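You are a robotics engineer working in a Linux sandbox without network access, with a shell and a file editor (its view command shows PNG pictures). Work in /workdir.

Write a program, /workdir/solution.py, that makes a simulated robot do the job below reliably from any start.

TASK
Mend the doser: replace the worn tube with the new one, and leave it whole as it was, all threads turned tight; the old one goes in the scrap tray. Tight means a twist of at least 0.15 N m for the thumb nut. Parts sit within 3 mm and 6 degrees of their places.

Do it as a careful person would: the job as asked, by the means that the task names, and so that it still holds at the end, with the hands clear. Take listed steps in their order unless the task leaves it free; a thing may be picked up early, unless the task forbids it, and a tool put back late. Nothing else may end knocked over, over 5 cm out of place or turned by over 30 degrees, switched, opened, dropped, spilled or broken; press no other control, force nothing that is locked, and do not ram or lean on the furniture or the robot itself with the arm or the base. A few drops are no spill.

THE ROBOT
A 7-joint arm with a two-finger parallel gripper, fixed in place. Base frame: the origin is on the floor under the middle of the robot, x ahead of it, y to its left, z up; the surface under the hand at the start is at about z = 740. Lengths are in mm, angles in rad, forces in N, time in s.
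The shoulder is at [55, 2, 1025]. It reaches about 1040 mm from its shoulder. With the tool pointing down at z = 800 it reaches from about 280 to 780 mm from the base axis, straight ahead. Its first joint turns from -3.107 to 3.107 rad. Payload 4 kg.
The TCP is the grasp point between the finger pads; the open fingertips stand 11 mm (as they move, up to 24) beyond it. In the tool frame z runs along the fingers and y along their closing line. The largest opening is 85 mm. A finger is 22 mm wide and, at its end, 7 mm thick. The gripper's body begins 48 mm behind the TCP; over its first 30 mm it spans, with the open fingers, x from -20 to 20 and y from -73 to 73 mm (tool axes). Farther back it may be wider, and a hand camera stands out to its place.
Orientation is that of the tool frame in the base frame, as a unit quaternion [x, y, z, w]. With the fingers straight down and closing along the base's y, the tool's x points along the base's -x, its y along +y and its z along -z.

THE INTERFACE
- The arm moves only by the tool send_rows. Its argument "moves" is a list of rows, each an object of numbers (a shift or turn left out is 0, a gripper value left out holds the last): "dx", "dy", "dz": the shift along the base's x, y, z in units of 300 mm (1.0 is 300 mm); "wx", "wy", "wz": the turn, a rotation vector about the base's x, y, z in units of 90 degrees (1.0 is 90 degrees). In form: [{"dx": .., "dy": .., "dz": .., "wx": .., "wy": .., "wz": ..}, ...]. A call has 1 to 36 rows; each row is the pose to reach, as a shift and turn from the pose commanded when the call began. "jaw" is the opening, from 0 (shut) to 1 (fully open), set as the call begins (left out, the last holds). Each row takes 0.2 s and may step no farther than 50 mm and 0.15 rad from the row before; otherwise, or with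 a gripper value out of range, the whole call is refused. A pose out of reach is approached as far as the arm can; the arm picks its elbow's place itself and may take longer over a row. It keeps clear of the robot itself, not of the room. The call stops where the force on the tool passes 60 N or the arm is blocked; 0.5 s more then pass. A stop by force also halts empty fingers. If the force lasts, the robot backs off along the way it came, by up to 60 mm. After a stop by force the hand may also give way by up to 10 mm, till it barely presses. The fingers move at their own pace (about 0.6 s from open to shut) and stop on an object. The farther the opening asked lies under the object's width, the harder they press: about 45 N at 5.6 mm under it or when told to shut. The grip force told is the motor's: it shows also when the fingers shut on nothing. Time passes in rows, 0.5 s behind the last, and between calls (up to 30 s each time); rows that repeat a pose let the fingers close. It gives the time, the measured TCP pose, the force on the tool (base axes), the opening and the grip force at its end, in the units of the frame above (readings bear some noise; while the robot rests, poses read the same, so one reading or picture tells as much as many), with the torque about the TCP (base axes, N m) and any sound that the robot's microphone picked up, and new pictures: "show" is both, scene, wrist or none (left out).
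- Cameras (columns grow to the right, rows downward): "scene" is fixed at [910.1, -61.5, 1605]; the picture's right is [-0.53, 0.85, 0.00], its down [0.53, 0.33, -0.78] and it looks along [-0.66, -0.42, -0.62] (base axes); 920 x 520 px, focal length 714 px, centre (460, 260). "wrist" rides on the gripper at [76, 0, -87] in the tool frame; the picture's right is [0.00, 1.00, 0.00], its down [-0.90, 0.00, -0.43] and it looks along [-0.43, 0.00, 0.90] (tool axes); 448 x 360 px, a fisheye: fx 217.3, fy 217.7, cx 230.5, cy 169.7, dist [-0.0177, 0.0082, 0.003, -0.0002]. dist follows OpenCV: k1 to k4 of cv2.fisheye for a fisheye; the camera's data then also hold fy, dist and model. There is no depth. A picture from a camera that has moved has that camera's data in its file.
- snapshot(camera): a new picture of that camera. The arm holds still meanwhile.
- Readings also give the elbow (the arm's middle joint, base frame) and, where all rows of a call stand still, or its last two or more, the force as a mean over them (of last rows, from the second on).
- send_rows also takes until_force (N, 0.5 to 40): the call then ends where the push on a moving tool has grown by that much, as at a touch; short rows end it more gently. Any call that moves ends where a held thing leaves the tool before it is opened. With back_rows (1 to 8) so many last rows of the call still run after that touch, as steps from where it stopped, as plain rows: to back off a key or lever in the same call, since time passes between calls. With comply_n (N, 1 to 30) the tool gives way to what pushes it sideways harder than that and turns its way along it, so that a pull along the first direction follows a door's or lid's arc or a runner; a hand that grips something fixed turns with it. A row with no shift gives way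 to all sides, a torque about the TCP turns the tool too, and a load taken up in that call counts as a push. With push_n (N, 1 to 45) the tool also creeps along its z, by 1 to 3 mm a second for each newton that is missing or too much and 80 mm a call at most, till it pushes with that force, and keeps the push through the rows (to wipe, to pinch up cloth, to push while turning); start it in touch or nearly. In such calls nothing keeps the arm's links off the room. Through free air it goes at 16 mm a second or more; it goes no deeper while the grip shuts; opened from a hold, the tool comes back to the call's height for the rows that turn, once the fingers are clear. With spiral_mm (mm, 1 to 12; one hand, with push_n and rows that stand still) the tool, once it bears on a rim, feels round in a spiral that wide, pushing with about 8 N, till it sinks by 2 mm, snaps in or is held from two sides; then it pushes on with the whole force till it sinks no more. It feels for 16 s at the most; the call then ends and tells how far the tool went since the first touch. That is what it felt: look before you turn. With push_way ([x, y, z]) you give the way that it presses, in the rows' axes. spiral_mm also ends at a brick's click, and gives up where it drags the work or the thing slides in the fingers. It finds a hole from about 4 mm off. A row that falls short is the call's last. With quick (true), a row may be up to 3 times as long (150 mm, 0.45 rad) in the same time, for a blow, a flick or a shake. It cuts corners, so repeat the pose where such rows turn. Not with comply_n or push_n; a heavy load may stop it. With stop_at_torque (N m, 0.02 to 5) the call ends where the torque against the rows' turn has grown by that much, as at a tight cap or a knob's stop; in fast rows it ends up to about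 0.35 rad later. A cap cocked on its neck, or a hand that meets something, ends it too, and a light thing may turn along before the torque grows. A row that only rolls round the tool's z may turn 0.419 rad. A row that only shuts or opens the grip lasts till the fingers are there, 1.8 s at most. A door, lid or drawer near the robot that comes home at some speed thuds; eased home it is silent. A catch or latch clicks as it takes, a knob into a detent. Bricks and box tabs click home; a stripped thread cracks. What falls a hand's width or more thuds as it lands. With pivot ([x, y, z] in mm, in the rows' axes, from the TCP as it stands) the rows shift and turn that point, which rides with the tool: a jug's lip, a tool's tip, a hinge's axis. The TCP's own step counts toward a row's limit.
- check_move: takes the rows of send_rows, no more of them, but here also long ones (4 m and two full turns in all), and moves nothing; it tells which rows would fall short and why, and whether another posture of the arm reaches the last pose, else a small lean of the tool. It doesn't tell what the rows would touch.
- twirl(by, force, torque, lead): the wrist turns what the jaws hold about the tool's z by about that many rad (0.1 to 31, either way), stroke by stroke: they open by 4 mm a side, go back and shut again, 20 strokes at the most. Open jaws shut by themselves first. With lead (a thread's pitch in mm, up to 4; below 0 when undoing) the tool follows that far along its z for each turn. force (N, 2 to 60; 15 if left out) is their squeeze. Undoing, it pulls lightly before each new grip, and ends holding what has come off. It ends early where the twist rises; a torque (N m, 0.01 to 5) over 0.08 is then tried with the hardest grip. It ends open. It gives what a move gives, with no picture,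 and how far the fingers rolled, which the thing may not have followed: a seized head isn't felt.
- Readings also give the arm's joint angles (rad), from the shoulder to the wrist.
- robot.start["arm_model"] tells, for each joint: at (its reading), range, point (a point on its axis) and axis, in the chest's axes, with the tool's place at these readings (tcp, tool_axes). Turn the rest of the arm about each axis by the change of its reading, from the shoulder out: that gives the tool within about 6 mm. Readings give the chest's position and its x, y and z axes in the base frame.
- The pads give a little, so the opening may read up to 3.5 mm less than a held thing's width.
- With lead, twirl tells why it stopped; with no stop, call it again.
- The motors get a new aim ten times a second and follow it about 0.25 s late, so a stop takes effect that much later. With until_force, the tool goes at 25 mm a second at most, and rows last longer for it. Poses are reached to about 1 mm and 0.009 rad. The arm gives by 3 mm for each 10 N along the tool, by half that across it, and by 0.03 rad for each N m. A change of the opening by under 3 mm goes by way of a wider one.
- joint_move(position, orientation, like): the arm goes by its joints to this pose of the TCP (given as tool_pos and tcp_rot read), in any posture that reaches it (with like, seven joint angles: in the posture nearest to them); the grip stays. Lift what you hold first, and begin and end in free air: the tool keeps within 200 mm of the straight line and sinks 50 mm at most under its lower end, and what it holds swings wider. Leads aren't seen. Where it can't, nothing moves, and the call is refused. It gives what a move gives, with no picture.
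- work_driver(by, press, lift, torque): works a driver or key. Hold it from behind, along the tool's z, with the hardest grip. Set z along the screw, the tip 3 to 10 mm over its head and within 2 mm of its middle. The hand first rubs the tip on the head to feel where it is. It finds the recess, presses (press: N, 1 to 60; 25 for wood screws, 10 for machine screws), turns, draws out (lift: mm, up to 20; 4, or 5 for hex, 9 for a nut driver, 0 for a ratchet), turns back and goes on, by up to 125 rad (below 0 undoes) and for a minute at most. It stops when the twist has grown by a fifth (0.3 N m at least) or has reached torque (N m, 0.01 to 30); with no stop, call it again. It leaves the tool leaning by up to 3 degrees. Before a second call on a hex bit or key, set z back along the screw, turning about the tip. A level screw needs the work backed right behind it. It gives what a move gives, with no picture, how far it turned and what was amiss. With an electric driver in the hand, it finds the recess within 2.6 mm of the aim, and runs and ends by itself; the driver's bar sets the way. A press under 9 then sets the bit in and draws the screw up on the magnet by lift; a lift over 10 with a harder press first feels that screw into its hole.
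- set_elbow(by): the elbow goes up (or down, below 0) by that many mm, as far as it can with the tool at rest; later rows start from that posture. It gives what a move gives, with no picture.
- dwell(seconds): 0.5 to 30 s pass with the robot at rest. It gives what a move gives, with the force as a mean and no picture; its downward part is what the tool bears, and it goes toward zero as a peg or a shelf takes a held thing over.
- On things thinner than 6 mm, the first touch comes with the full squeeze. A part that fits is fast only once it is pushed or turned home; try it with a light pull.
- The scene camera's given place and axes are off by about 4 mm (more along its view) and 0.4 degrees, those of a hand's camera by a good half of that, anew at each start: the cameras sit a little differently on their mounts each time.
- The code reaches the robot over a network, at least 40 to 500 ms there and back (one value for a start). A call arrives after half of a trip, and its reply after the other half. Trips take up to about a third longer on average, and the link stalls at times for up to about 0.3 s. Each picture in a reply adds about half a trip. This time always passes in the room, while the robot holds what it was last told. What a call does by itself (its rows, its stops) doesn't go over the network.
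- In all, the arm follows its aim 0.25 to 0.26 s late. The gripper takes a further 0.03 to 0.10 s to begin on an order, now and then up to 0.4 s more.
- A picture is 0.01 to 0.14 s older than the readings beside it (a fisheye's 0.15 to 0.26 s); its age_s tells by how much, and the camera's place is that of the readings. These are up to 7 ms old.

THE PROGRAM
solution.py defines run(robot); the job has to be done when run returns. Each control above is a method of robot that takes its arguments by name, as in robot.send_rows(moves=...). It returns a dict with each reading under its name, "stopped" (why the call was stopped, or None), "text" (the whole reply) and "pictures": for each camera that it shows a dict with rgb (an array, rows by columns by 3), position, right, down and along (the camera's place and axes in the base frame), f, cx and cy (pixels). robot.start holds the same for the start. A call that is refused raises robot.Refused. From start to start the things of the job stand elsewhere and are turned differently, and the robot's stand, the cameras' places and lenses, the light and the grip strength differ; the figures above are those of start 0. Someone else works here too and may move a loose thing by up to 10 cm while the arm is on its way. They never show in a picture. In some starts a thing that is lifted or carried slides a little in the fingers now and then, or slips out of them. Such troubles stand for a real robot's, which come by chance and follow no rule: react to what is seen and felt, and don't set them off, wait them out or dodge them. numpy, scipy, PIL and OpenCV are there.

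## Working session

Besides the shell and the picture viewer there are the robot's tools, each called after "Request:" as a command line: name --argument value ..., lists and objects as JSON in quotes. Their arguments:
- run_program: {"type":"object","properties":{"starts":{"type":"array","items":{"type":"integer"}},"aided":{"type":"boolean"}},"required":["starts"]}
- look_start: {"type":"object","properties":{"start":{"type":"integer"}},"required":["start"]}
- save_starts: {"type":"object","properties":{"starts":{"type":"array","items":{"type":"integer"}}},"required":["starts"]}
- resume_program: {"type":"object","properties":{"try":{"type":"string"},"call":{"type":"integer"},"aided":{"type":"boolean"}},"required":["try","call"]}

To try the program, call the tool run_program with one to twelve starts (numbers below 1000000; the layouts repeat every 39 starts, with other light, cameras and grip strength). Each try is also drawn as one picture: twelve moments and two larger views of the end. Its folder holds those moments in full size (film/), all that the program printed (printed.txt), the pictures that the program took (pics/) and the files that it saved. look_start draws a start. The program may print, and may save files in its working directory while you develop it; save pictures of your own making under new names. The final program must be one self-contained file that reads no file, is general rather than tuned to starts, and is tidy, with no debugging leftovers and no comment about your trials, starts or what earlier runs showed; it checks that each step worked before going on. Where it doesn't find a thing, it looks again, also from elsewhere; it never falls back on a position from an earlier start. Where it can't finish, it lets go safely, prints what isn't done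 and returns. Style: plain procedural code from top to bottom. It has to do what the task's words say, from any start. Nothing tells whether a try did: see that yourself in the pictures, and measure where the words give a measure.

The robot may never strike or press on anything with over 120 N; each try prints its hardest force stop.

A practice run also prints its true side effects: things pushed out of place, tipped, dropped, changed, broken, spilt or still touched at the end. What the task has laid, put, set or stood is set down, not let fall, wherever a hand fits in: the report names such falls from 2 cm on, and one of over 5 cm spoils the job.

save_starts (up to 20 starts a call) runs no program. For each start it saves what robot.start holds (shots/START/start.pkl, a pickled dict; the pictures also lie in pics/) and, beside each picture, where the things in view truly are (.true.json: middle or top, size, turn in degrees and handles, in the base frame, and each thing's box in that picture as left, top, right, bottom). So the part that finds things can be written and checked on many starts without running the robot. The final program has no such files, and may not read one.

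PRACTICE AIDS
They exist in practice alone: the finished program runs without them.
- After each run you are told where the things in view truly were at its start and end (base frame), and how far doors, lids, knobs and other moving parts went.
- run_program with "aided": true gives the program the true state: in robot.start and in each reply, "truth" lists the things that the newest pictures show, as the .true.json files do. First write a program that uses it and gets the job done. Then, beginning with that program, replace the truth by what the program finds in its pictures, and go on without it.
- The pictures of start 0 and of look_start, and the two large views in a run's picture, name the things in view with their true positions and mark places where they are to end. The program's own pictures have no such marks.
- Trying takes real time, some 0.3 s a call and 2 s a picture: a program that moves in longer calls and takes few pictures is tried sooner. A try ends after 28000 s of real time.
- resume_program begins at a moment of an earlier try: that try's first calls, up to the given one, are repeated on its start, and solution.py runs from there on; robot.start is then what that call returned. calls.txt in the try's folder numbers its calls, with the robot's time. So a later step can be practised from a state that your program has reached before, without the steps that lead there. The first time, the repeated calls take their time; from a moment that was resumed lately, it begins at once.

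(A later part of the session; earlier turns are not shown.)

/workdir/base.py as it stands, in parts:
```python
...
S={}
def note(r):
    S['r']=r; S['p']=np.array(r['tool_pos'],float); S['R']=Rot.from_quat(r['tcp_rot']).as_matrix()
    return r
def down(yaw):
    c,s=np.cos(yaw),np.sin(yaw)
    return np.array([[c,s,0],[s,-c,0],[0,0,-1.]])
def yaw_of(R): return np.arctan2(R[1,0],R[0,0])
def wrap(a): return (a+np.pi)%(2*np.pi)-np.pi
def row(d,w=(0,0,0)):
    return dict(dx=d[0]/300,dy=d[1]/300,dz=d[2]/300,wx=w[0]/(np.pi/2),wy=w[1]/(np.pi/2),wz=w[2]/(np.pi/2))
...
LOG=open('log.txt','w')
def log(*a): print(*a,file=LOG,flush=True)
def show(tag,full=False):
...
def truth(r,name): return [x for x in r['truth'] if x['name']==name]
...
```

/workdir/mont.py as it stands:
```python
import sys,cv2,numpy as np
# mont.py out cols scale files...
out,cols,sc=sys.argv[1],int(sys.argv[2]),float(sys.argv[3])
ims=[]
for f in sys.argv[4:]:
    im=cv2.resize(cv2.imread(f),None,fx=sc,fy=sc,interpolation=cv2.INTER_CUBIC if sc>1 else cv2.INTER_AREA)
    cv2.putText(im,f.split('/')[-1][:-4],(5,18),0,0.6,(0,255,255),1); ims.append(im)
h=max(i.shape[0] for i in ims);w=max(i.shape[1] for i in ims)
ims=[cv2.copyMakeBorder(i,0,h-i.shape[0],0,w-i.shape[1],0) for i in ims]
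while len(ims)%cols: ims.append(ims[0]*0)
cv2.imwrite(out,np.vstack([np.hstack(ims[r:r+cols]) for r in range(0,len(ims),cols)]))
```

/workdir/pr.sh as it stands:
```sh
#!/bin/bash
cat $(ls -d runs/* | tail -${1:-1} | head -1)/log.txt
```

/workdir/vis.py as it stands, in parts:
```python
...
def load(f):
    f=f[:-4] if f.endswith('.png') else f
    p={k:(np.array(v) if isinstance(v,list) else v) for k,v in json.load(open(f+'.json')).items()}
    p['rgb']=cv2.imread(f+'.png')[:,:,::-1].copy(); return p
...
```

View /workdir/v/a.png

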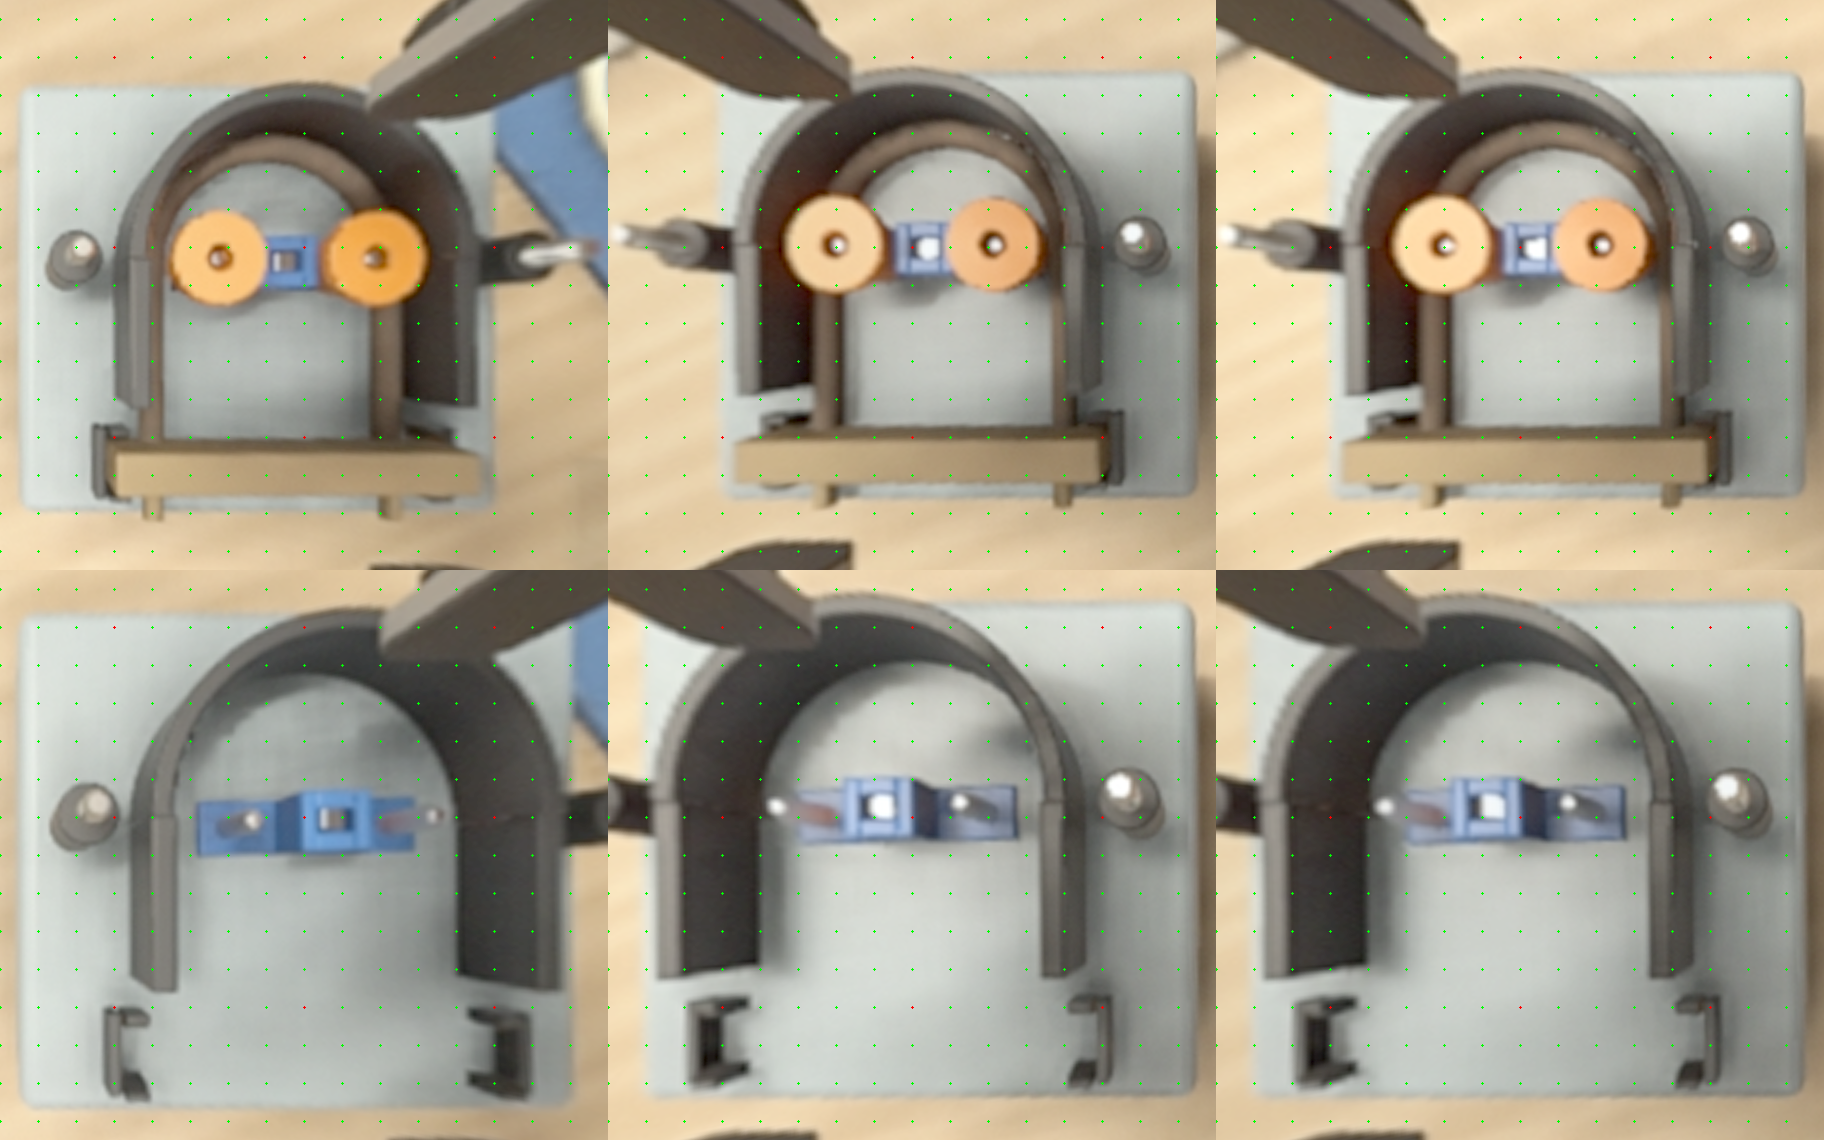

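View /workdir/v/b.png

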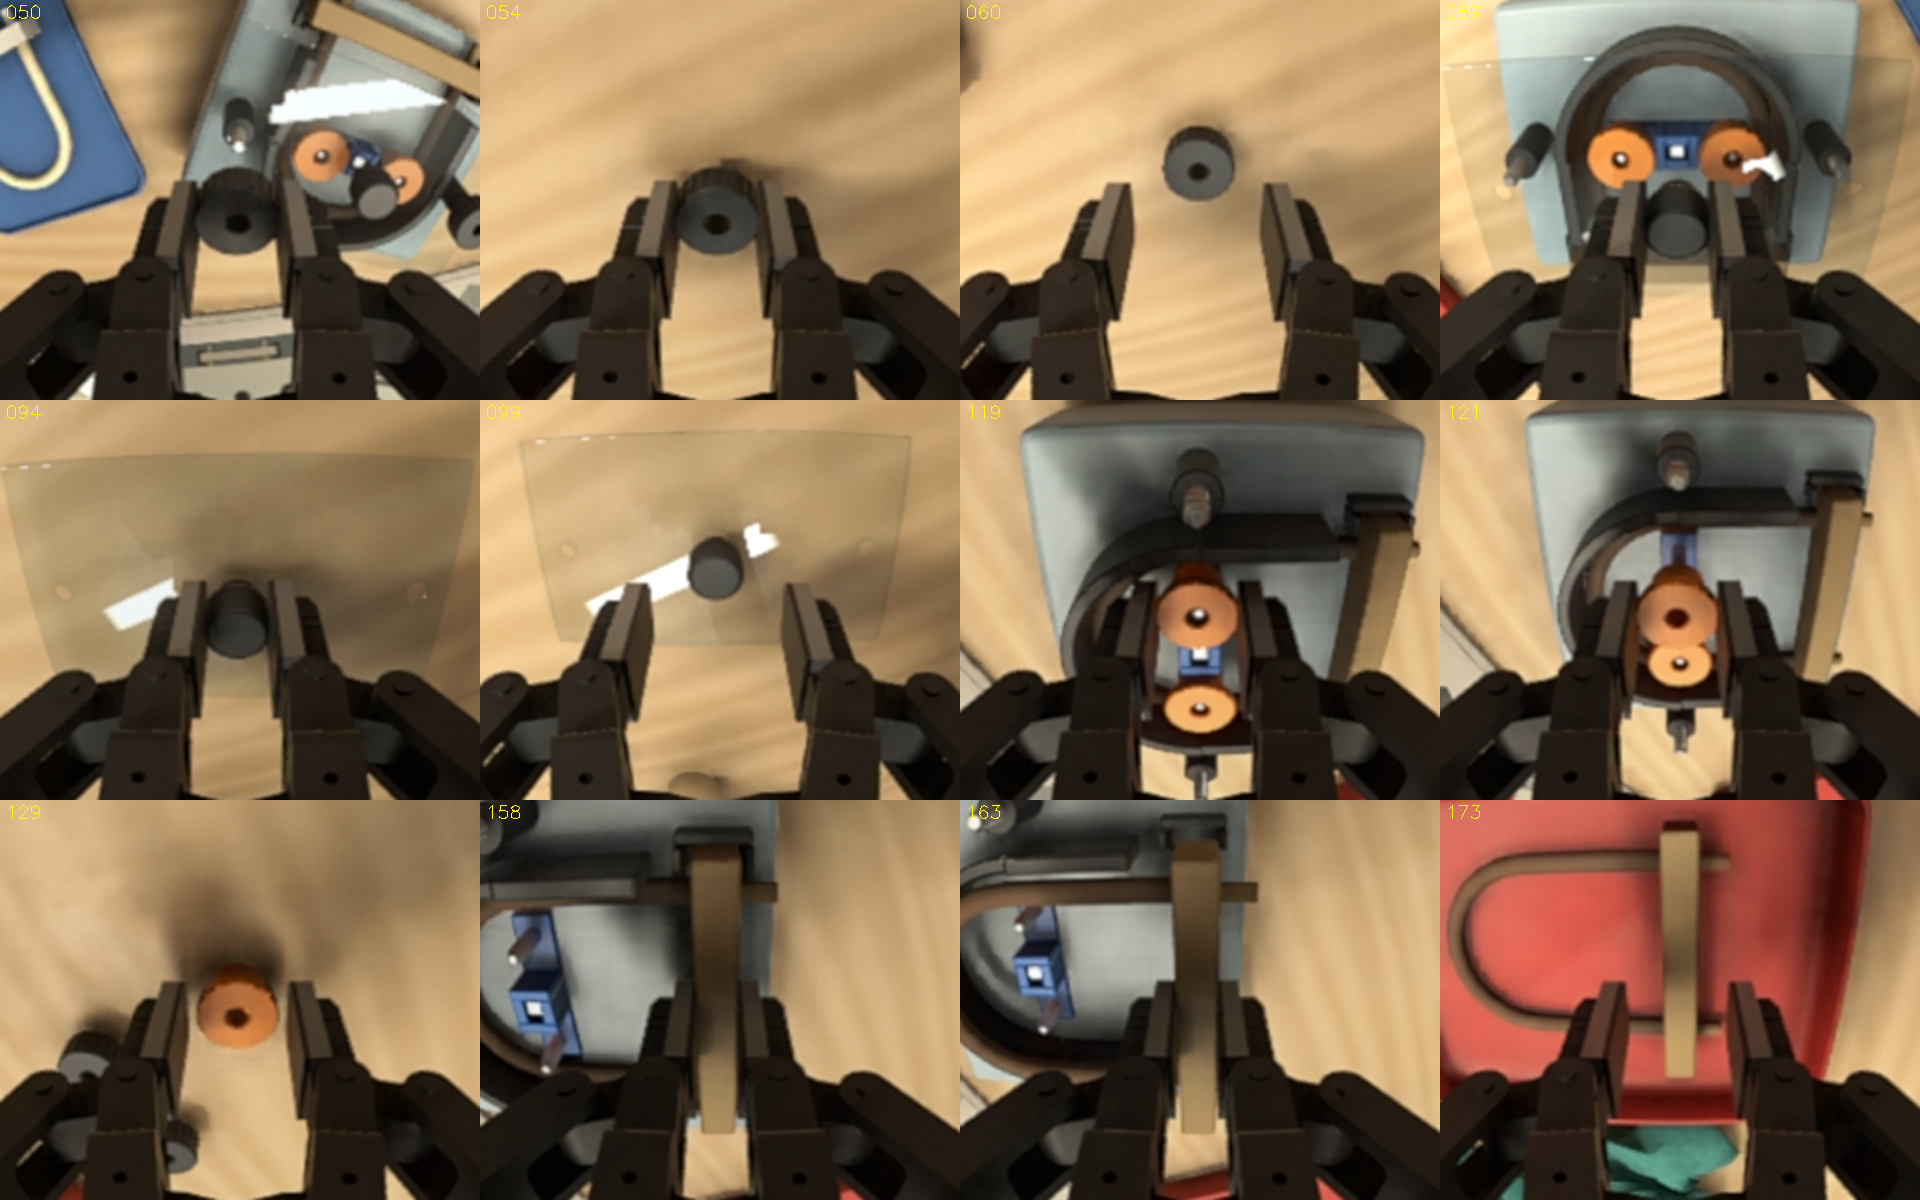

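```bash
cd /workdir; cat > t4.py <<'E'
import pickle, json, numpy as np
for i in range(39):
    t=json.load(open(f'shots/{i}/pics/000_scene.true.json'))['things']
    s=pickle.load(open(f'shots/{i}/start.pkl','rb'))
    o=np.array(s['arm_model']['point'][0][:2])
    G=lambda n:[x for x in t if x['name']==n]
    n=G('new tube')[0]; d=G('rotor')[0]
    def pol(p): v=np.array(p[:2])-o; return int(np.hypot(*v)),np.degrees(np.arctan2(v[1],v[0]))
    a=np.radians(n['yaw']); b=np.array(n['centre'][:2])-37*np.array([-np.sin(a),np.cos(a)])
    w=lambda x:int((x+180)%360-180)
    sc=G('scrap')[0]
    print(i,'nuts',[pol(x['centre'])[0] for x in G('thumb nut')],'relyaw',w(d['yaw']-pol(d['centre'])[1]),'| bridge',pol(b)[0],'relyaw',w(n['yaw']-pol(b)[1]),'| scrap',pol(sc['top'])[0],w(sc['yaw']-pol(sc['top'])[1]), '| tube-doser',int(np.hypot(*(b-d['centre'][:2]))))
E
python3 t4.py
```

```text
0 nuts [682, 628] relyaw -116 | bridge 624 relyaw -56 | scrap 714 -116 | tube-doser 222
1 nuts [613, 574] relyaw -109 | bridge 701 relyaw -80 | scrap 731 -112 | tube-doser 223
2 nuts [558, 618] relyaw -59 | bridge 640 relyaw 140 | scrap 697 -119 | tube-doser 273
3 nuts [491, 567] relyaw -50 | bridge 605 relyaw -61 | scrap 738 -119 | tube-doser 238
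4 nuts [619, 508] relyaw -157 | bridge 697 relyaw -52 | scrap 813 -118 | tube-doser 277
5 nuts [374, 420] relyaw -67 | bridge 615 relyaw -166 | scrap 564 -118 | tube-doser 315
6 nuts [558, 490] relyaw -125 | bridge 602 relyaw -59 | scrap 646 -94 | tube-doser 244
7 nuts [634, 615] relyaw -99 | bridge 651 relyaw -104 | scrap 686 -112 | tube-doser 216
8 nuts [525, 532] relyaw -85 | bridge 733 relyaw 5 | scrap 591 -72 | tube-doser 210
9 nuts [613, 689] relyaw -50 | bridge 669 relyaw -107 | scrap 685 -87 | tube-doser 222
10 nuts [646, 623] relyaw -100 | bridge 698 relyaw -64 | scrap 608 -103 | tube-doser 242
11 nuts [545, 656] relyaw -21 | bridge 667 relyaw 179 | scrap 635 -100 | tube-doser 215
12 nuts [549, 569] relyaw -80 | bridge 700 relyaw -77 | scrap 766 -95 | tube-doser 296
13 nuts [528, 544] relyaw -81 | bridge 677 relyaw -74 | scrap 757 104 | tube-doser 296
14 nuts [654, 586] relyaw -124 | bridge 352 relyaw -6 | scrap 633 -93 | tube-doser 296
15 nuts [528, 569] relyaw -70 | bridge 674 relyaw -39 | scrap 620 -99 | tube-doser 214
16 nuts [550, 588] relyaw -70 | bridge 613 relyaw -69 | scrap 648 -115 | tube-doser 185
17 nuts [659, 587] relyaw -127 | bridge 823 relyaw -73 | scrap 655 -98 | tube-doser 207
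18 nuts [580, 542] relyaw -108 | bridge 724 relyaw -98 | scrap 687 -109 | tube-doser 166
19 nuts [584, 515] relyaw -125 | bridge 587 relyaw -92 | scrap 725 -103 | tube-doser 204
20 nuts [698, 725] relyaw -76 | bridge 664 relyaw 85 | scrap 624 -114 | tube-doser 264
21 nuts [621, 589] relyaw -105 | bridge 719 relyaw -65 | scrap 737 -113 | tube-doser 235
22 nuts [620, 670] relyaw 64 | bridge 683 relyaw -147 | scrap 668 107 | tube-doser 229
23 nuts [594, 625] relyaw -74 | bridge 871 relyaw -30 | scrap 676 -57 | tube-doser 279
24 nuts [667, 618] relyaw -114 | bridge 625 relyaw -149 | scrap 665 -102 | tube-doser 224
25 nuts [510, 542] relyaw -74 | bridge 570 relyaw -59 | scrap 645 -119 | tube-doser 223
26 nuts [596, 553] relyaw -111 | bridge 678 relyaw -46 | scrap 726 -111 | tube-doser 250
27 nuts [589, 615] relyaw -77 | bridge 662 relyaw -70 | scrap 754 -108 | tube-doser 291
28 nuts [654, 643] relyaw -95 | bridge 476 relyaw 140 | scrap 684 -98 | tube-doser 223
29 nuts [594, 538] relyaw -117 | bridge 680 relyaw 178 | scrap 683 -118 | tube-doser 242
30 nuts [566, 554] relyaw -96 | bridge 752 relyaw -166 | scrap 740 -117 | tube-doser 194
31 nuts [545, 542] relyaw -91 | bridge 657 relyaw -1 | scrap 631 -108 | tube-doser 241
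32 nuts [661, 572] relyaw 136 | bridge 832 relyaw -24 | scrap 668 94 | tube-doser 243
33 nuts [724, 676] relyaw -113 | bridge 671 relyaw -83 | scrap 592 -109 | tube-doser 230
34 nuts [574, 576] relyaw -89 | bridge 533 relyaw 109 | scrap 613 -108 | tube-doser 188
35 nuts [338, 451] relyaw -19 | bridge 532 relyaw -74 | scrap 590 -100 | tube-doser 237
36 nuts [706, 642] relyaw -122 | bridge 662 relyaw -2 | scrap 633 -106 | tube-doser 243
37 nuts [621, 582] relyaw -108 | bridge 821 relyaw -179 | scrap 807 -110 | tube-doser 225
38 nuts [481, 456] relyaw -102 | bridge 747 relyaw -67 | scrap 728 -112 | tube-doser 388
```

```bash
cd /workdir
cat > e5.py <<'E'
def run(robot):
    import time
    S['robot']=robot; note(robot.start); log(time.time())
    C=[S['p'].copy(),S['R'].copy()]
    def mv(p,R,tag,hold=0,step=45,**kw):
        d=p-C[0]; w=Rot.from_matrix(R@C[1].T).as_rotvec()
        n=int(max(1,np.ceil(np.linalg.norm(d)/step),np.ceil(np.linalg.norm(w)/0.14)))
        rows=[row(d*k/n,w*k/n) for k in range(1,n+1)]
        note(robot.send_rows(moves=rows+rows[-1:]*hold,**kw)); C[:]=[p,R]
        log(tag,(S['p']-p).round(1),(1000*Rot.from_matrix(S['R']@R.T).as_rotvec()).round().astype(int),end='; ')
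    rng=np.random.default_rng(int(S['p'][2]))
    for k in range(6):
        p=np.array([60,-560,900.])+rng.uniform(-80,80,3)*[1,1,0.1]; R=down(-1.57+rng.uniform(-1.5,1.5))
        mv(p,R,'far'); mv(p,R,'0')
        mv(p-up*20,R,'dn20',step=10); mv(p-up*22,R,'dn2'); mv(p-up*28,R,'uf',step=1,until_force=5); log()
    log(time.time())
E
cat base.py e5.py > solution.py
```

```text
(no output)
```

Request:
run_program --starts '[0,1,6,27]' --aided true

```text
start 0: the program crashed; ended at 5 s after 1 calls; force stops 0; side effects: none; picture: runs/007_start0/film.png
truly, at the start (base frame, mm): doser middle [59.0, -646.0, 784.0], turned 153.0 degrees; new tube middle [-149.0, -622.0, 754.0], turned -167.0 degrees; rotor middle [55.0, -654.0, 800.0], turned 153.0 degrees; pump cover middle [55.0, -654.0, 826.0], turned 153.0 degrees; roller middle [74.0, -663.0, 802.0], turned 153.0 degrees; roller middle [36.0, -644.0, 802.0], turned 153.0 degrees; thumb nut middle [108.0, -681.0, 827.0], turned 153.0 degrees; thumb nut middle [2.0, -626.0, 827.0], turned 153.0 degrees; worn tube middle [63.0, -638.0, 800.0], turned 153.0 degrees; scrap top [351.0, -653.0, 744.0], turned 178.0 degrees; pump barrel middle [0.0, -310.0, 791.0], turned -173.0 degrees; pump spring middle [-200.0, -350.0, 758.0], turned -168.0 degrees; blue spares tray middle [-149.0, -621.0, 744.0], turned -167.0 degrees
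truly, at the end (base frame, mm): doser middle [59.0, -646.0, 784.0], turned 153.0 degrees; new tube middle [-149.0, -622.0, 754.0], turned -167.0 degrees; rotor middle [55.0, -654.0, 800.0], turned 153.0 degrees; pump cover middle [55.0, -654.0, 826.0], turned 153.0 degrees; roller middle [74.0, -663.0, 802.0], turned 153.0 degrees; roller middle [36.0, -644.0, 802.0], turned 153.0 degrees; thumb nut middle [108.0, -681.0, 827.0], turned 153.0 degrees; thumb nut middle [2.0, -626.0, 827.0], turned 153.0 degrees; worn tube middle [63.0, -638.0, 800.0], turned 153.0 degrees; scrap top [351.0, -653.0, 744.0], turned 178.0 degrees; scrap tray middle [351.0, -653.0, 752.0], turned 178.0 degrees; doser leaflet middle [128.0, -900.0, 873.0], turned -177.0 degrees; blue spares tray middle [-149.0, -621.0, 744.0], turned -167.0 degrees; pump barrel middle [0.0, -310.0, 791.0], turned -173.0 degrees; pump spring middle [-200.0, -350.0, 758.0], turned -168.0 degrees
Traceback (most recent call last):
  File "solution.py", line 62, in run
    mv(p,R,'far'); mv(p,R,'0')
    ~~^^^^^^^^^^^
  File "solution.py", line 58, in mv
    log(tag,(S['p']-p).round(1),(1000*Rot.from_matrix(S['R']@R.T).as_rotvec()).round().astype(int),end='; ')
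    ~~~^^^^^^^^^^^^^^^^^^^^^^^^^^^^^^^^^^^^^^^^^^^^^^^^^^^^^^^^^^^^^^^^^^^^^^^^^^^^^^^^^^^^^^^^^^^^^^^^^^^^^
TypeError: log() got an unexpected keyword argument 'end'

start 1: the program crashed; ended at 3 s after 1 calls; force stops 0; side effects: none; picture: runs/007_start1/film.png
truly, at the start (base frame, mm): doser middle [116.0, -580.0, 784.0], turned 166.0 degrees; new tube middle [-89.0, -723.0, 754.0], turned 177.0 degrees; rotor middle [114.0, -589.0, 800.0], turned 166.0 degrees; pump cover middle [114.0, -589.0, 826.0], turned 166.0 degrees; roller middle [134.0, -594.0, 802.0], turned 166.0 degrees; roller middle [94.0, -584.0, 802.0], turned 166.0 degrees; thumb nut middle [172.0, -603.0, 827.0], turned 166.0 degrees; thumb nut middle [56.0, -574.0, 827.0], turned 166.0 degrees; worn tube middle [118.0, -572.0, 800.0], turned 166.0 degrees; scrap top [358.0, -668.0, 744.0], turned -178.0 degrees; pump spring middle [-150.0, -450.0, 758.0], turned -168.0 degrees; pump barrel middle [50.0, -410.0, 791.0], turned -173.0 degrees
truly, at the end (base frame, mm): doser middle [116.0, -580.0, 784.0], turned 166.0 degrees; new tube middle [-89.0, -723.0, 754.0], turned 177.0 degrees; rotor middle [114.0, -589.0, 800.0], turned 166.0 degrees; pump cover middle [114.0, -589.0, 826.0], turned 166.0 degrees; roller middle [134.0, -594.0, 802.0], turned 166.0 degrees; roller middle [94.0, -584.0, 802.0], turned 166.0 degrees; thumb nut middle [172.0, -603.0, 827.0], turned 166.0 degrees; thumb nut middle [56.0, -574.0, 827.0], turned 166.0 degrees; worn tube middle [118.0, -572.0, 800.0], turned 166.0 degrees; scrap top [358.0, -668.0, 744.0], turned -178.0 degrees; pump barrel middle [50.0, -410.0, 791.0], turned -173.0 degrees; pump spring middle [-150.0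, -450.0, 758.0], turned -168.0 degrees; blue spares tray middle [-89.0, -722.0, 744.0], turned 177.0 degrees; scrap tray middle [358.0, -668.0, 752.0], turned -178.0 degrees
Traceback (most recent call last):
  File "solution.py", line 62, in run
    mv(p,R,'far'); mv(p,R,'0')
    ~~^^^^^^^^^^^
  File "solution.py", line 58, in mv
    log(tag,(S['p']-p).round(1),(1000*Rot.from_matrix(S['R']@R.T).as_rotvec()).round().astype(int),end='; ')
    ~~~^^^^^^^^^^^^^^^^^^^^^^^^^^^^^^^^^^^^^^^^^^^^^^^^^^^^^^^^^^^^^^^^^^^^^^^^^^^^^^^^^^^^^^^^^^^^^^^^^^^^^
TypeError: log() got an unexpected keyword argument 'end'

start 6: the program crashed; ended at 2 s after 1 calls; force stops 0; side effects: none; picture: runs/007_start6/film.png
truly, at the start (base frame, mm): doser middle [59.0, -515.0, 784.0], turned 144.0 degrees; new tube middle [-185.0, -586.0, 754.0], turned -174.0 degrees; rotor middle [54.0, -522.0, 800.0], turned 144.0 degrees; pump cover middle [54.0, -522.0, 826.0], turned 144.0 degrees; roller middle [71.0, -534.0, 802.0], turned 144.0 degrees; roller middle [37.0, -510.0, 802.0], turned 144.0 degrees; thumb nut middle [102.0, -557.0, 827.0], turned 144.0 degrees; thumb nut middle [5.0, -487.0, 827.0], turned 144.0 degrees; worn tube middle [64.0, -508.0, 800.0], turned 144.0 degrees; scrap top [279.0, -608.0, 744.0], turned -165.0 degrees; pump barrel middle [-50.0, -310.0, 791.0], turned -173.0 degrees; scrap tray middle [279.0, -608.0, 752.0], turned -165.0 degrees; blue spares tray middle [-180.0, -596.0, 744.0], turned -152.0 degrees; pump spring middle [-250.0, -350.0, 758.0], turned -168.0 degrees
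truly, at the end (base frame, mm): doser middle [59.0, -515.0, 784.0], turned 144.0 degrees; new tube middle [-185.0, -586.0, 754.0], turned -174.0 degrees; rotor middle [54.0, -522.0, 800.0], turned 144.0 degrees; pump cover middle [54.0, -522.0, 826.0], turned 144.0 degrees; roller middle [71.0, -534.0, 802.0], turned 144.0 degrees; roller middle [37.0, -510.0, 802.0], turned 144.0 degrees; thumb nut middle [102.0, -557.0, 827.0], turned 144.0 degrees; thumb nut middle [5.0, -487.0, 827.0], turned 144.0 degrees; worn tube middle [64.0, -508.0, 800.0], turned 144.0 degrees; scrap top [279.0, -608.0, 744.0], turned -165.0 degrees; pump barrel middle [-50.0, -310.0, 791.0], turned -173.0 degrees; blue spares tray middle [-180.0, -596.0, 744.0], turned -152.0 degrees; scrap tray middle [279.0, -608.0, 752.0], turned -165.0 degrees; pump spring middle [-250.0, -350.0, 758.0], turned -168.0 degrees; doser leaflet middle [58.0, -901.0, 873.0], turned 179.0 degrees
Traceback (most recent call last):
  File "solution.py", line 62, in run
    mv(p,R,'far'); mv(p,R,'0')
    ~~^^^^^^^^^^^
  File "solution.py", line 58, in mv
    log(tag,(S['p']-p).round(1),(1000*Rot.from_matrix(S['R']@R.T).as_rotvec()).round().astype(int),end='; ')
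    ~~~^^^^^^^^^^^^^^^^^^^^^^^^^^^^^^^^^^^^^^^^^^^^^^^^^^^^^^^^^^^^^^^^^^^^^^^^^^^^^^^^^^^^^^^^^^^^^^^^^^^^^
TypeError: log() got an unexpected keyword argument 'end'

start 27: the program crashed; ended at 2 s after 1 calls; force stops 0; side effects: none; picture: runs/007_start27/film.png
truly, at the start (base frame, mm): doser middle [133.0, -586.0, 784.0], turned -160.0 degrees; new tube middle [-153.0, -664.0, 754.0], turned -179.0 degrees; rotor middle [136.0, -595.0, 800.0], turned -160.0 degrees; pump cover middle [136.0, -595.0, 826.0], turned -160.0 degrees; roller middle [155.0, -588.0, 802.0], turned -160.0 degrees; roller middle [116.0, -602.0, 802.0], turned -160.0 degrees; thumb nut middle [192.0, -575.0, 827.0], turned -160.0 degrees; thumb nut middle [79.0, -615.0, 827.0], turned -160.0 degrees; worn tube middle [130.0, -579.0, 800.0], turned -160.0 degrees; scrap top [340.0, -701.0, 744.0], turned -177.0 degrees; pump barrel middle [0.0, -360.0, 791.0], turned -173.0 degrees; pump spring middle [-200.0, -400.0, 758.0], turned -168.0 degrees
truly, at the end (base frame, mm): doser middle [133.0, -586.0, 784.0], turned -160.0 degrees; new tube middle [-153.0, -664.0, 754.0], turned -179.0 degrees; rotor middle [136.0, -595.0, 800.0], turned -160.0 degrees; pump cover middle [136.0, -595.0, 826.0], turned -160.0 degrees; roller middle [155.0, -588.0, 802.0], turned -160.0 degrees; roller middle [116.0, -602.0, 802.0], turned -160.0 degrees; thumb nut middle [192.0, -575.0, 827.0], turned -160.0 degrees; thumb nut middle [79.0, -615.0, 827.0], turned -160.0 degrees; worn tube middle [130.0, -579.0, 800.0], turned -160.0 degrees; scrap top [340.0, -701.0, 744.0], turned -177.0 degrees; pump barrel middle [0.0, -360.0, 791.0], turned -173.0 degrees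; pump spring middle [-200.0, -400.0, 758.0], turned -168.0 degrees; blue spares tray middle [-153.0, -664.0, 744.0], turned -179.0 degrees; scrap tray middle [340.0, -701.0, 752.0], turned -177.0 degrees
Traceback (most recent call last):
  File "solution.py", line 62, in run
    mv(p,R,'far'); mv(p,R,'0')
    ~~^^^^^^^^^^^
  File "solution.py", line 58, in mv
    log(tag,(S['p']-p).round(1),(1000*Rot.from_matrix(S['R']@R.T).as_rotvec()).round().astype(int),end='; ')
    ~~~^^^^^^^^^^^^^^^^^^^^^^^^^^^^^^^^^^^^^^^^^^^^^^^^^^^^^^^^^^^^^^^^^^^^^^^^^^^^^^^^^^^^^^^^^^^^^^^^^^^^^
TypeError: log() got an unexpected keyword argument 'end'
```

```bash
cd /workdir; for k in 4 3 2 1; do ./pr.sh $k | tr -s ' '; done
```

```text
1797955708.416956
1797955709.8226447
1797955708.0722706
1797955709.2335787
```

```bash
cd /workdir; sed -i 's/def log(\*a): print(\*a,file=LOG,flush=True)/def log(*a,**k): print(*a,file=LOG,flush=True,**k)/' base.py
cat > e6.py <<'E'
def run(robot):
    import time, json
    S['robot']=robot; note(robot.start); log(time.time())
    C=[S['p'].copy(),S['R'].copy()]
    O=np.array([60.,0,1024.7])
    az=lambda p: np.arctan2(p[1],p[0]-60)
    def lean(p,yaw):
        u=np.array([np.cos(az(p)),np.sin(az(p)),0])
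        for t in np.radians(np.arange(0,60,0.25)):
            R=Rot.from_rotvec(np.cross(u,up)*t).as_matrix()@down(yaw)
            if np.linalg.norm(p-309.5*R[:,2]-O)<722: return R
    shots=[]
    def snap(tag,cam='wrist'):
        r=robot.snapshot(camera=cam); shots.append(dict(tag=tag,pic=r['pictures'][cam],p=S['p'],R=S['R'],truth=r['truth'],w=S['r']['gripper_width'],q=S['r']['joint angles'],elbow=S['r']['elbow']))
    def mv(p,yaw,tag,hold=2,step=45,**kw):
        p=np.array(p,float); y0=yaw_of(C[1]); q=S['r']['joint angles'][6]
        rel0=q+wrap(y0-az(C[0])-q)
        dy=wrap(yaw-az(p))-rel0+wrap(az(p)-az(C[0]))
        n=int(max(1,np.ceil(np.linalg.norm(p-C[0])/step),np.ceil((abs(dy)+2*np.arccos(min(1,lean(p,yaw)[:,2]@C[1][:,2])))/0.13)))
        poses=[(C[0]+(p-C[0])*k/n,y0+dy*k/n) for k in range(1,n+1)]
        poses=[(x,lean(x,y)) for x,y in poses]; poses+=poses[-1:]*hold
        while poses:
            part,poses=poses[:36],poses[36:]
            note(robot.send_rows(moves=[row(x-C[0],Rot.from_matrix(R@C[1].T).as_rotvec()) for x,R in part],**kw)); C[:]=part[-1]
        log(tag,(S['p']-p).round(1),(1000*Rot.from_matrix(S['R']@C[1].T).as_rotvec()).round().astype(int),'q3 %.2f q7 %.2f'%(S['r']['joint angles'][2],S['r']['joint angles'][6]),'ez',int(S['r']['elbow'][2]),S['r']['stopped'] or '')
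    c=np.array(truth(robot.start,'rotor')[0]['centre']); a=np.radians(truth(robot.start,'rotor')[0]['yaw']); c[2]=0
    A=az(c); r=min(560,np.hypot(c[0]-60,c[1])); s=np.array([60+r*np.cos(A),r*np.sin(A),1040])
    sg=np.sign(S['r']['joint angles'][6])
    mv([*S['p'][:2],max(1050,S['p'][2])],yaw_of(S['R']),'up',hold=0)
    for k in (1,0,-1):
        mv(s,A+sg*k*1.75,'survey'); snap('survey')
    snap('scene','scene')
    for k in (-1,0,1):
        mv(c+up*875,A+sg*k*1.75,'doser'); snap('doser')
    mv(c+up*875,A+sg*1.75,'zero'); snap('doser2')
    mv(c+up*862,A+sg*1.75,'dn',step=5); mv(c+up*858,A+sg*1.75,'uf',step=1,hold=0,until_force=5)
    mv(c+up*940,A+sg*0.8,'doser'); snap('doser')
    n=truth(robot.start,'new tube')[0]; t=np.array(n['centre']); b=np.radians(n['yaw']);t[2]=0
    t=t-37*np.array([-np.sin(b),np.cos(b),0])
    if abs(wrap(b-az(t)))>np.pi/2: b+=np.pi
    A=az(t); r=min(700,np.hypot(t[0]-60,t[1])); s=np.array([60+r*np.cos(A),r*np.sin(A),0])
    mv(s+up*875,b,'tube'); snap('tube')
    mv(t+up*860,b,'tube'); mv(t+up*815,b,'tube',step=20); snap('tube'); snap('scene','scene')
    pickle.dump(dict(start=robot.start,shots=shots),open('shots.pkl','wb'))
    log(time.time(),S['r']['t'])
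E
cat base.py e6.py > solution.py
```

```text
(no output)
```

Request:
run_program --starts '[44]' --aided true

```text
start 44: the program ran to its end; ended at 50 s after 28 calls; force stops 0; side effects: none; picture: runs/008_start44/film.png
truly, at the start (base frame, mm): doser middle [444.0, -33.0, 784.0], turned -72.0 degrees; new tube middle [579.0, -349.0, 753.0], turned 163.0 degrees; rotor middle [452.0, -30.0, 800.0], turned -72.0 degrees; pump cover middle [452.0, -30.0, 826.0], turned -72.0 degrees; roller middle [446.0, -10.0, 802.0], turned -72.0 degrees; roller middle [459.0, -50.0, 802.0], turned -72.0 degrees; thumb nut middle [434.0, 27.0, 827.0], turned -72.0 degrees; thumb nut middle [471.0, -87.0, 827.0], turned -72.0 degrees; worn tube middle [436.0, -35.0, 800.0], turned -72.0 degrees; scrap top [593.0, 187.0, 744.0], turned -99.0 degrees; pump barrel middle [310.0, -100.0, 791.0], turned -83.0 degrees; pump spring middle [350.0, -300.0, 758.0], turned -78.0 degrees; blue spares tray middle [628.0, -235.0, 744.0], turned -102.0 degrees; scrap tray middle [593.0, 187.0, 752.0], turned -99.0 degrees
truly, at the end (base frame, mm): doser middle [444.0, -33.0, 784.0], turned -72.0 degrees; new tube middle [579.0, -349.0, 753.0], turned 163.0 degrees; rotor middle [452.0, -30.0, 800.0], turned -72.0 degrees; pump cover middle [452.0, -30.0, 826.0], turned -72.0 degrees; roller middle [446.0, -10.0, 802.0], turned -72.0 degrees; roller middle [459.0, -50.0, 802.0], turned -72.0 degrees; thumb nut middle [434.0, 27.0, 827.0], turned -72.0 degrees; thumb nut middle [471.0, -87.0, 827.0], turned -72.0 degrees; worn tube middle [436.0, -35.0, 800.0], turned -72.0 degrees; scrap top [593.0, 187.0, 744.0], turned -99.0 degrees; blue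 spares tray middle [628.0, -235.0, 744.0], turned -102.0 degrees; pump spring middle [350.0, -300.0, 758.0], turned -78.0 degrees; glass cloth middle [878.0, -356.0, 767.0], its own corners [[840.0, -400.0, 741.0], [848.0, -485.0, 746.0], [912.0, -384.0, 741.0], [822.0, -240.0, 751.0]], 17% lying open; pump barrel middle [310.0, -100.0, 791.0], turned -83.0 degrees; doser leaflet middle [900.0, 0.0, 873.0], turned -90.0 degrees
```

```bash
cd /workdir; ./pr.sh | tr -s ' '
```

```text
1797955768.9270985
up [0.1 0.2 0.1] [-4 0 -2] q3 2.60 q7 -3.05 ez 1433 
survey [-0.1 -0.2 -0.2] [ 3 -3 -5] q3 1.45 q7 0.99 ez 1341 
survey [ 0.6 -0.7 0.1] [ 0 2 -4] q3 1.93 q7 -0.37 ez 1417 
survey [ 0. -0.4 -0.1] [ 1 -2 -1] q3 2.36 q7 -1.90 ez 1434 
doser [ 0.1 -0.8 -0.1] [ 1 -2 -1] q3 2.51 q7 -2.08 ez 1396 
doser [-0.1 -0.1 -0.5] [-2 0 -2] q3 2.01 q7 -0.71 ez 1353 
doser [ 0. -0.3 -0.4] [ 4 -1 -4] q3 1.63 q7 0.74 ez 1262 
zero [ 0. -0.4 -0.3] [ 4 -1 -4] q3 1.63 q7 0.74 ez 1262 
dn [-0.3 0.2 0.1] [ 4 -1 -4] q3 1.66 q7 0.73 ez 1254 
uf [-0.3 -0.2 0.1] [ 4 -1 -4] q3 1.67 q7 0.72 ez 1251 
doser [0.2 0.3 0.6] [ 0 0 -2] q3 1.71 q7 0.04 ez 1343 
tube [-0. -0.7 -1.2] [ 0 0 -4] q3 2.14 q7 -0.20 ez 1237 
tube [ 0.4 -0.4 -0.3] [-2 0 -4] q3 2.15 q7 -0.21 ez 1231 
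tube [ 0.3 -0.6 0.2] [-2 0 -4] q3 2.17 q7 -0.25 ez 1210 
1797955818.9007268 49.6
```

Request:
save_starts --starts '[39,40,41,42,43,44,45,46,47,48,49,50,51,52,53,54,55,56,57,58]'

```text
shots/39: start.pkl, pics/000_scene.true.json, pics/000_wrist.true.json
shots/40: start.pkl, pics/000_scene.true.json, pics/000_wrist.true.json
shots/41: start.pkl, pics/000_scene.true.json, pics/000_wrist.true.json
shots/42: start.pkl, pics/000_scene.true.json, pics/000_wrist.true.json
shots/43: start.pkl, pics/000_scene.true.json, pics/000_wrist.true.json
shots/44: start.pkl, pics/000_scene.true.json, pics/000_wrist.true.json
shots/45: start.pkl, pics/000_scene.true.json, pics/000_wrist.true.json
shots/46: start.pkl, pics/000_scene.true.json, pics/000_wrist.true.json
shots/47: start.pkl, pics/000_scene.true.json, pics/000_wrist.true.json
shots/48: start.pkl, pics/000_scene.true.json, pics/000_wrist.true.json
shots/49: start.pkl, pics/000_scene.true.json, pics/000_wrist.true.json
shots/50: start.pkl, pics/000_scene.true.json, pics/000_wrist.true.json
shots/51: start.pkl, pics/000_scene.true.json, pics/000_wrist.true.json
shots/52: start.pkl, pics/000_scene.true.json, pics/000_wrist.true.json
shots/53: start.pkl, pics/000_scene.true.json, pics/000_wrist.true.json
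shots/54: start.pkl, pics/000_scene.true.json, pics/000_wrist.true.json
shots/55: start.pkl, pics/000_scene.true.json, pics/000_wrist.true.json
shots/56: start.pkl, pics/000_scene.true.json, pics/000_wrist.true.json
shots/57: start.pkl, pics/000_scene.true.json, pics/000_wrist.true.json
shots/58: start.pkl, pics/000_scene.true.json, pics/000_wrist.true.json
```

Request:
save_starts --starts '[59,60,61,62,63,64,65,66,67,68,69,70,71,72,73,74,75,76,77]'

```text
shots/59: start.pkl, pics/000_scene.true.json, pics/000_wrist.true.json
shots/60: start.pkl, pics/000_scene.true.json, pics/000_wrist.true.json
shots/61: start.pkl, pics/000_scene.true.json, pics/000_wrist.true.json
shots/62: start.pkl, pics/000_scene.true.json, pics/000_wrist.true.json
shots/63: start.pkl, pics/000_scene.true.json, pics/000_wrist.true.json
shots/64: start.pkl, pics/000_scene.true.json, pics/000_wrist.true.json
shots/65: start.pkl, pics/000_scene.true.json, pics/000_wrist.true.json
shots/66: start.pkl, pics/000_scene.true.json, pics/000_wrist.true.json
shots/67: start.pkl, pics/000_scene.true.json, pics/000_wrist.true.json
shots/68: start.pkl, pics/000_scene.true.json, pics/000_wrist.true.json
shots/69: start.pkl, pics/000_scene.true.json, pics/000_wrist.true.json
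shots/70: start.pkl, pics/000_scene.true.json, pics/000_wrist.true.json
shots/71: start.pkl, pics/000_scene.true.json, pics/000_wrist.true.json
shots/72: start.pkl, pics/000_scene.true.json, pics/000_wrist.true.json
shots/73: start.pkl, pics/000_scene.true.json, pics/000_wrist.true.json
shots/74: start.pkl, pics/000_scene.true.json, pics/000_wrist.true.json
shots/75: start.pkl, pics/000_scene.true.json, pics/000_wrist.true.json
shots/76: start.pkl, pics/000_scene.true.json, pics/000_wrist.true.json
shots/77: start.pkl, pics/000_scene.true.json, pics/000_wrist.true.json
```

Request:
save_starts --starts '[83,89,92,100,101,109,110,113,122,128,131,139,140,149,152,178,179,188]'

```text
shots/83: start.pkl, pics/000_scene.true.json, pics/000_wrist.true.json
shots/89: start.pkl, pics/000_scene.true.json, pics/000_wrist.true.json
shots/92: start.pkl, pics/000_scene.true.json, pics/000_wrist.true.json
shots/100: start.pkl, pics/000_scene.true.json, pics/000_wrist.true.json
shots/101: start.pkl, pics/000_scene.true.json, pics/000_wrist.true.json
shots/109: start.pkl, pics/000_scene.true.json, pics/000_wrist.true.json
shots/110: start.pkl, pics/000_scene.true.json, pics/000_wrist.true.json
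shots/113: start.pkl, pics/000_scene.true.json, pics/000_wrist.true.json
shots/122: start.pkl, pics/000_scene.true.json, pics/000_wrist.true.json
shots/128: start.pkl, pics/000_scene.true.json, pics/000_wrist.true.json
shots/131: start.pkl, pics/000_scene.true.json, pics/000_wrist.true.json
shots/139: start.pkl, pics/000_scene.true.json, pics/000_wrist.true.json
shots/140: start.pkl, pics/000_scene.true.json, pics/000_wrist.true.json
shots/149: start.pkl, pics/000_scene.true.json, pics/000_wrist.true.json
shots/152: start.pkl, pics/000_scene.true.json, pics/000_wrist.true.json
shots/178: start.pkl, pics/000_scene.true.json, pics/000_wrist.true.json
shots/179: start.pkl, pics/000_scene.true.json, pics/000_wrist.true.json
shots/188: start.pkl, pics/000_scene.true.json, pics/000_wrist.true.json
```

```bash
cd /workdir; python3 - <<'E'
import pickle,os,json,numpy as np
for i in sorted(map(int,os.listdir('shots'))):
    s=pickle.load(open(f'shots/{i}/start.pkl','rb')); q=np.array(s['joint angles'])
    if i>=39:
        g=lambda i:[x['centre'] for x in json.load(open(f'shots/{i}/pics/000_scene.true.json'))['things'] if x['name'] in('doser','new tube')]
        if g(i)!=g(i%39): print('differs',i,g(i),g(i%39))
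    if i>=39 and (abs(q[2])>0.7 or i%39 in(22,23,32)): print(i,i%39,s['tool_pos'],q.round(1),s['elbow'],s['pictures']['scene']['position'].astype(int))
E
```

```text
44 5 [454.9, -68.9, 1063.7] [ 2.  -0.8  1.4  1.6  0.8  1.7  2.5] [198.2, -250.8, 1334.1] [ 165  529 1451]
47 8 [455.3, -61.0, 1053.8] [-2.4 -0.7 -1.4  1.6 -0.7  1.7 -2.2] [264.2, 189.2, 1335.7] [-439 -564 1727]
differs 50 [[653.0, -74.0, 784.0], [649.0, -316.0, 754.0]] [[653.0, -75.0, 784.0], [648.0, -316.0, 754.0]]
53 14 [519.7, 78.9, 1020.2] [-0.4  0.6 -0.9  1.4  0.5  1.4  2.6] [262.0, -92.0, 1383.9] [ 434 -505 1468]
61 22 [311.6, 338.3, 1084.8] [ 0.9  0.3 -0.1  1.4  0.   1.5  2.2] [136.0, 78.6, 1431.9] [ 462 1078 1482]
differs 62 [[319.0, 539.0, 784.0], [513.0, 766.0, 754.0]] [[319.0, 539.0, 784.0], [514.0, 766.0, 754.0]]
62 23 [238.7, 392.8, 1070.2] [ 1.1  0.3 -0.   1.4  0.   1.4  2. ] [113.8, 109.5, 1426.4] [ 734  224 1573]
differs 70 [[381.0, -424.0, 784.0], [286.0, -620.0, 754.0]] [[381.0, -424.0, 784.0], [285.0, -620.0, 754.0]]
71 32 [459.2, 27.9, 1081.5] [-0.8  0.7 -1.6  1.5  0.7  1.7  2.4] [234.7, -193.1, 1360.6] [ 446 1148 1432]
72 33 [458.1, -42.2, 1048.5] [ 2.1 -0.8  1.4  1.6  0.8  1.7  2.4] [221.5, -248.5, 1327.7] [ 723  185 1446]
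differs 83 [[444.0, -33.0, 784.0], [579.0, -350.0, 753.0]] [[444.0, -33.0, 784.0], [579.0, -349.0, 753.0]]
differs 89 [[653.0, -74.0, 784.0], [649.0, -316.0, 754.0]] [[653.0, -75.0, 784.0], [648.0, -316.0, 754.0]]
89 11 [493.8, -135.4, 1015.5] [ 0.2  0.4  0.8  1.5 -0.3  1.3 -2.6] [236.8, 25.7, 1405.3] [ 194  561 1326]
100 22 [38.4, 458.3, 1015.7] [ 1.6  0.4 -0.   1.5  0.   1.3  1.5] [63.3, 160.6, 1414.5] [1496  449 1597]
101 23 [182.9, 421.9, 1045.3] [1.3 0.3 0.  1.5 0.  1.3 1.9] [102.4, 121.5, 1424.5] [-310  295 1487]
110 32 [65.9, 370.4, 1077.3] [ 1.5  0.1 -0.   1.6  0.   1.4  1.6] [65.9, 62.4, 1440.6] [ 324  993 1586]
113 35 [459.2, 24.7, 1106.1] [-0.8  0.6 -1.5  1.4  0.6  1.7  2.5] [216.5, -171.9, 1375.6] [ 107  731 1339]
differs 122 [[444.0, -33.0, 784.0], [579.0, -350.0, 753.0]] [[444.0, -33.0, 784.0], [579.0, -349.0, 753.0]]
122 5 [459.3, -20.7, 1102.5] [ 2.2 -0.7  1.4  1.5  0.7  1.8  2.4] [229.7, -221.4, 1339.1] [-140  528 1769]
differs 128 [[653.0, -74.0, 784.0], [649.0, -316.0, 754.0]] [[653.0, -75.0, 784.0], [648.0, -316.0, 754.0]]
139 22 [293.0, 338.7, 1102.3] [ 0.9  0.2 -0.   1.4  0.   1.5  2.2] [122.3, 73.2, 1433.4] [1028  483 1545]
140 23 [483.0, 227.8, 1015.5] [ 0.2  0.5 -0.5  1.4  0.2  1.3  2.5] [249.7, 29.6, 1397.1] [-356  244 1454]
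149 32 [96.1, 363.7, 1082.0] [ 1.5  0.1 -0.   1.6  0.   1.4  1.7] [69.9, 53.1, 1441.7] [ 497  935 1629]
178 22 [345.9, 302.5, 1086.1] [ 0.8  0.3 -0.1  1.4  0.   1.5  2.3] [137.5, 69.6, 1431.6] [ 328 1090 1441]
differs 179 [[319.0, 539.0, 784.0], [513.0, 766.0, 754.0]] [[319.0, 539.0, 784.0], [514.0, 766.0, 754.0]]
179 23 [315.4, 334.7, 1019.6] [ 0.9  0.3 -0.   1.6  0.   1.3  2.2] [140.6, 91.4, 1425.4] [-392  279 1373]
188 32 [332.1, 318.2, 1030.5] [ 0.8  0.3 -0.   1.6  0.   1.3  2.3] [143.2, 81.4, 1428.9] [ 468  979 1552]
```

```bash
cd /workdir; python3 - <<'E'
s=open('e6.py').read()
s=s.replace("""    mv([*S['p'][:2],max(1050,S['p'][2])],yaw_of(S['R']),'up',hold=0)
""","""    note(robot.send_rows(moves=[row(up*(1100-S['p'][2])*k/3) for k in (1,2,3)])); C[0][2]=1100
    if abs(S['r']['joint angles'][2])>0.3:
        R=down(az(C[0])+sg*1.75)
        try:
            note(robot.joint_move(position=list(C[0]),orientation=list(Rot.from_matrix(R).as_quat()),like=[az(C[0]),0.2,0,1.5,0,1.45,sg*1.75])); C[1]=R
            log('jm',S['r']['t'],S['r']['joint angles'],S['p']-C[0])
        except robot.Refused as e: log('refused',e)
""")
open('e6.py','w').write(s)
E
cat base.py e6.py > solution.py
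```

```text
(no output)
```

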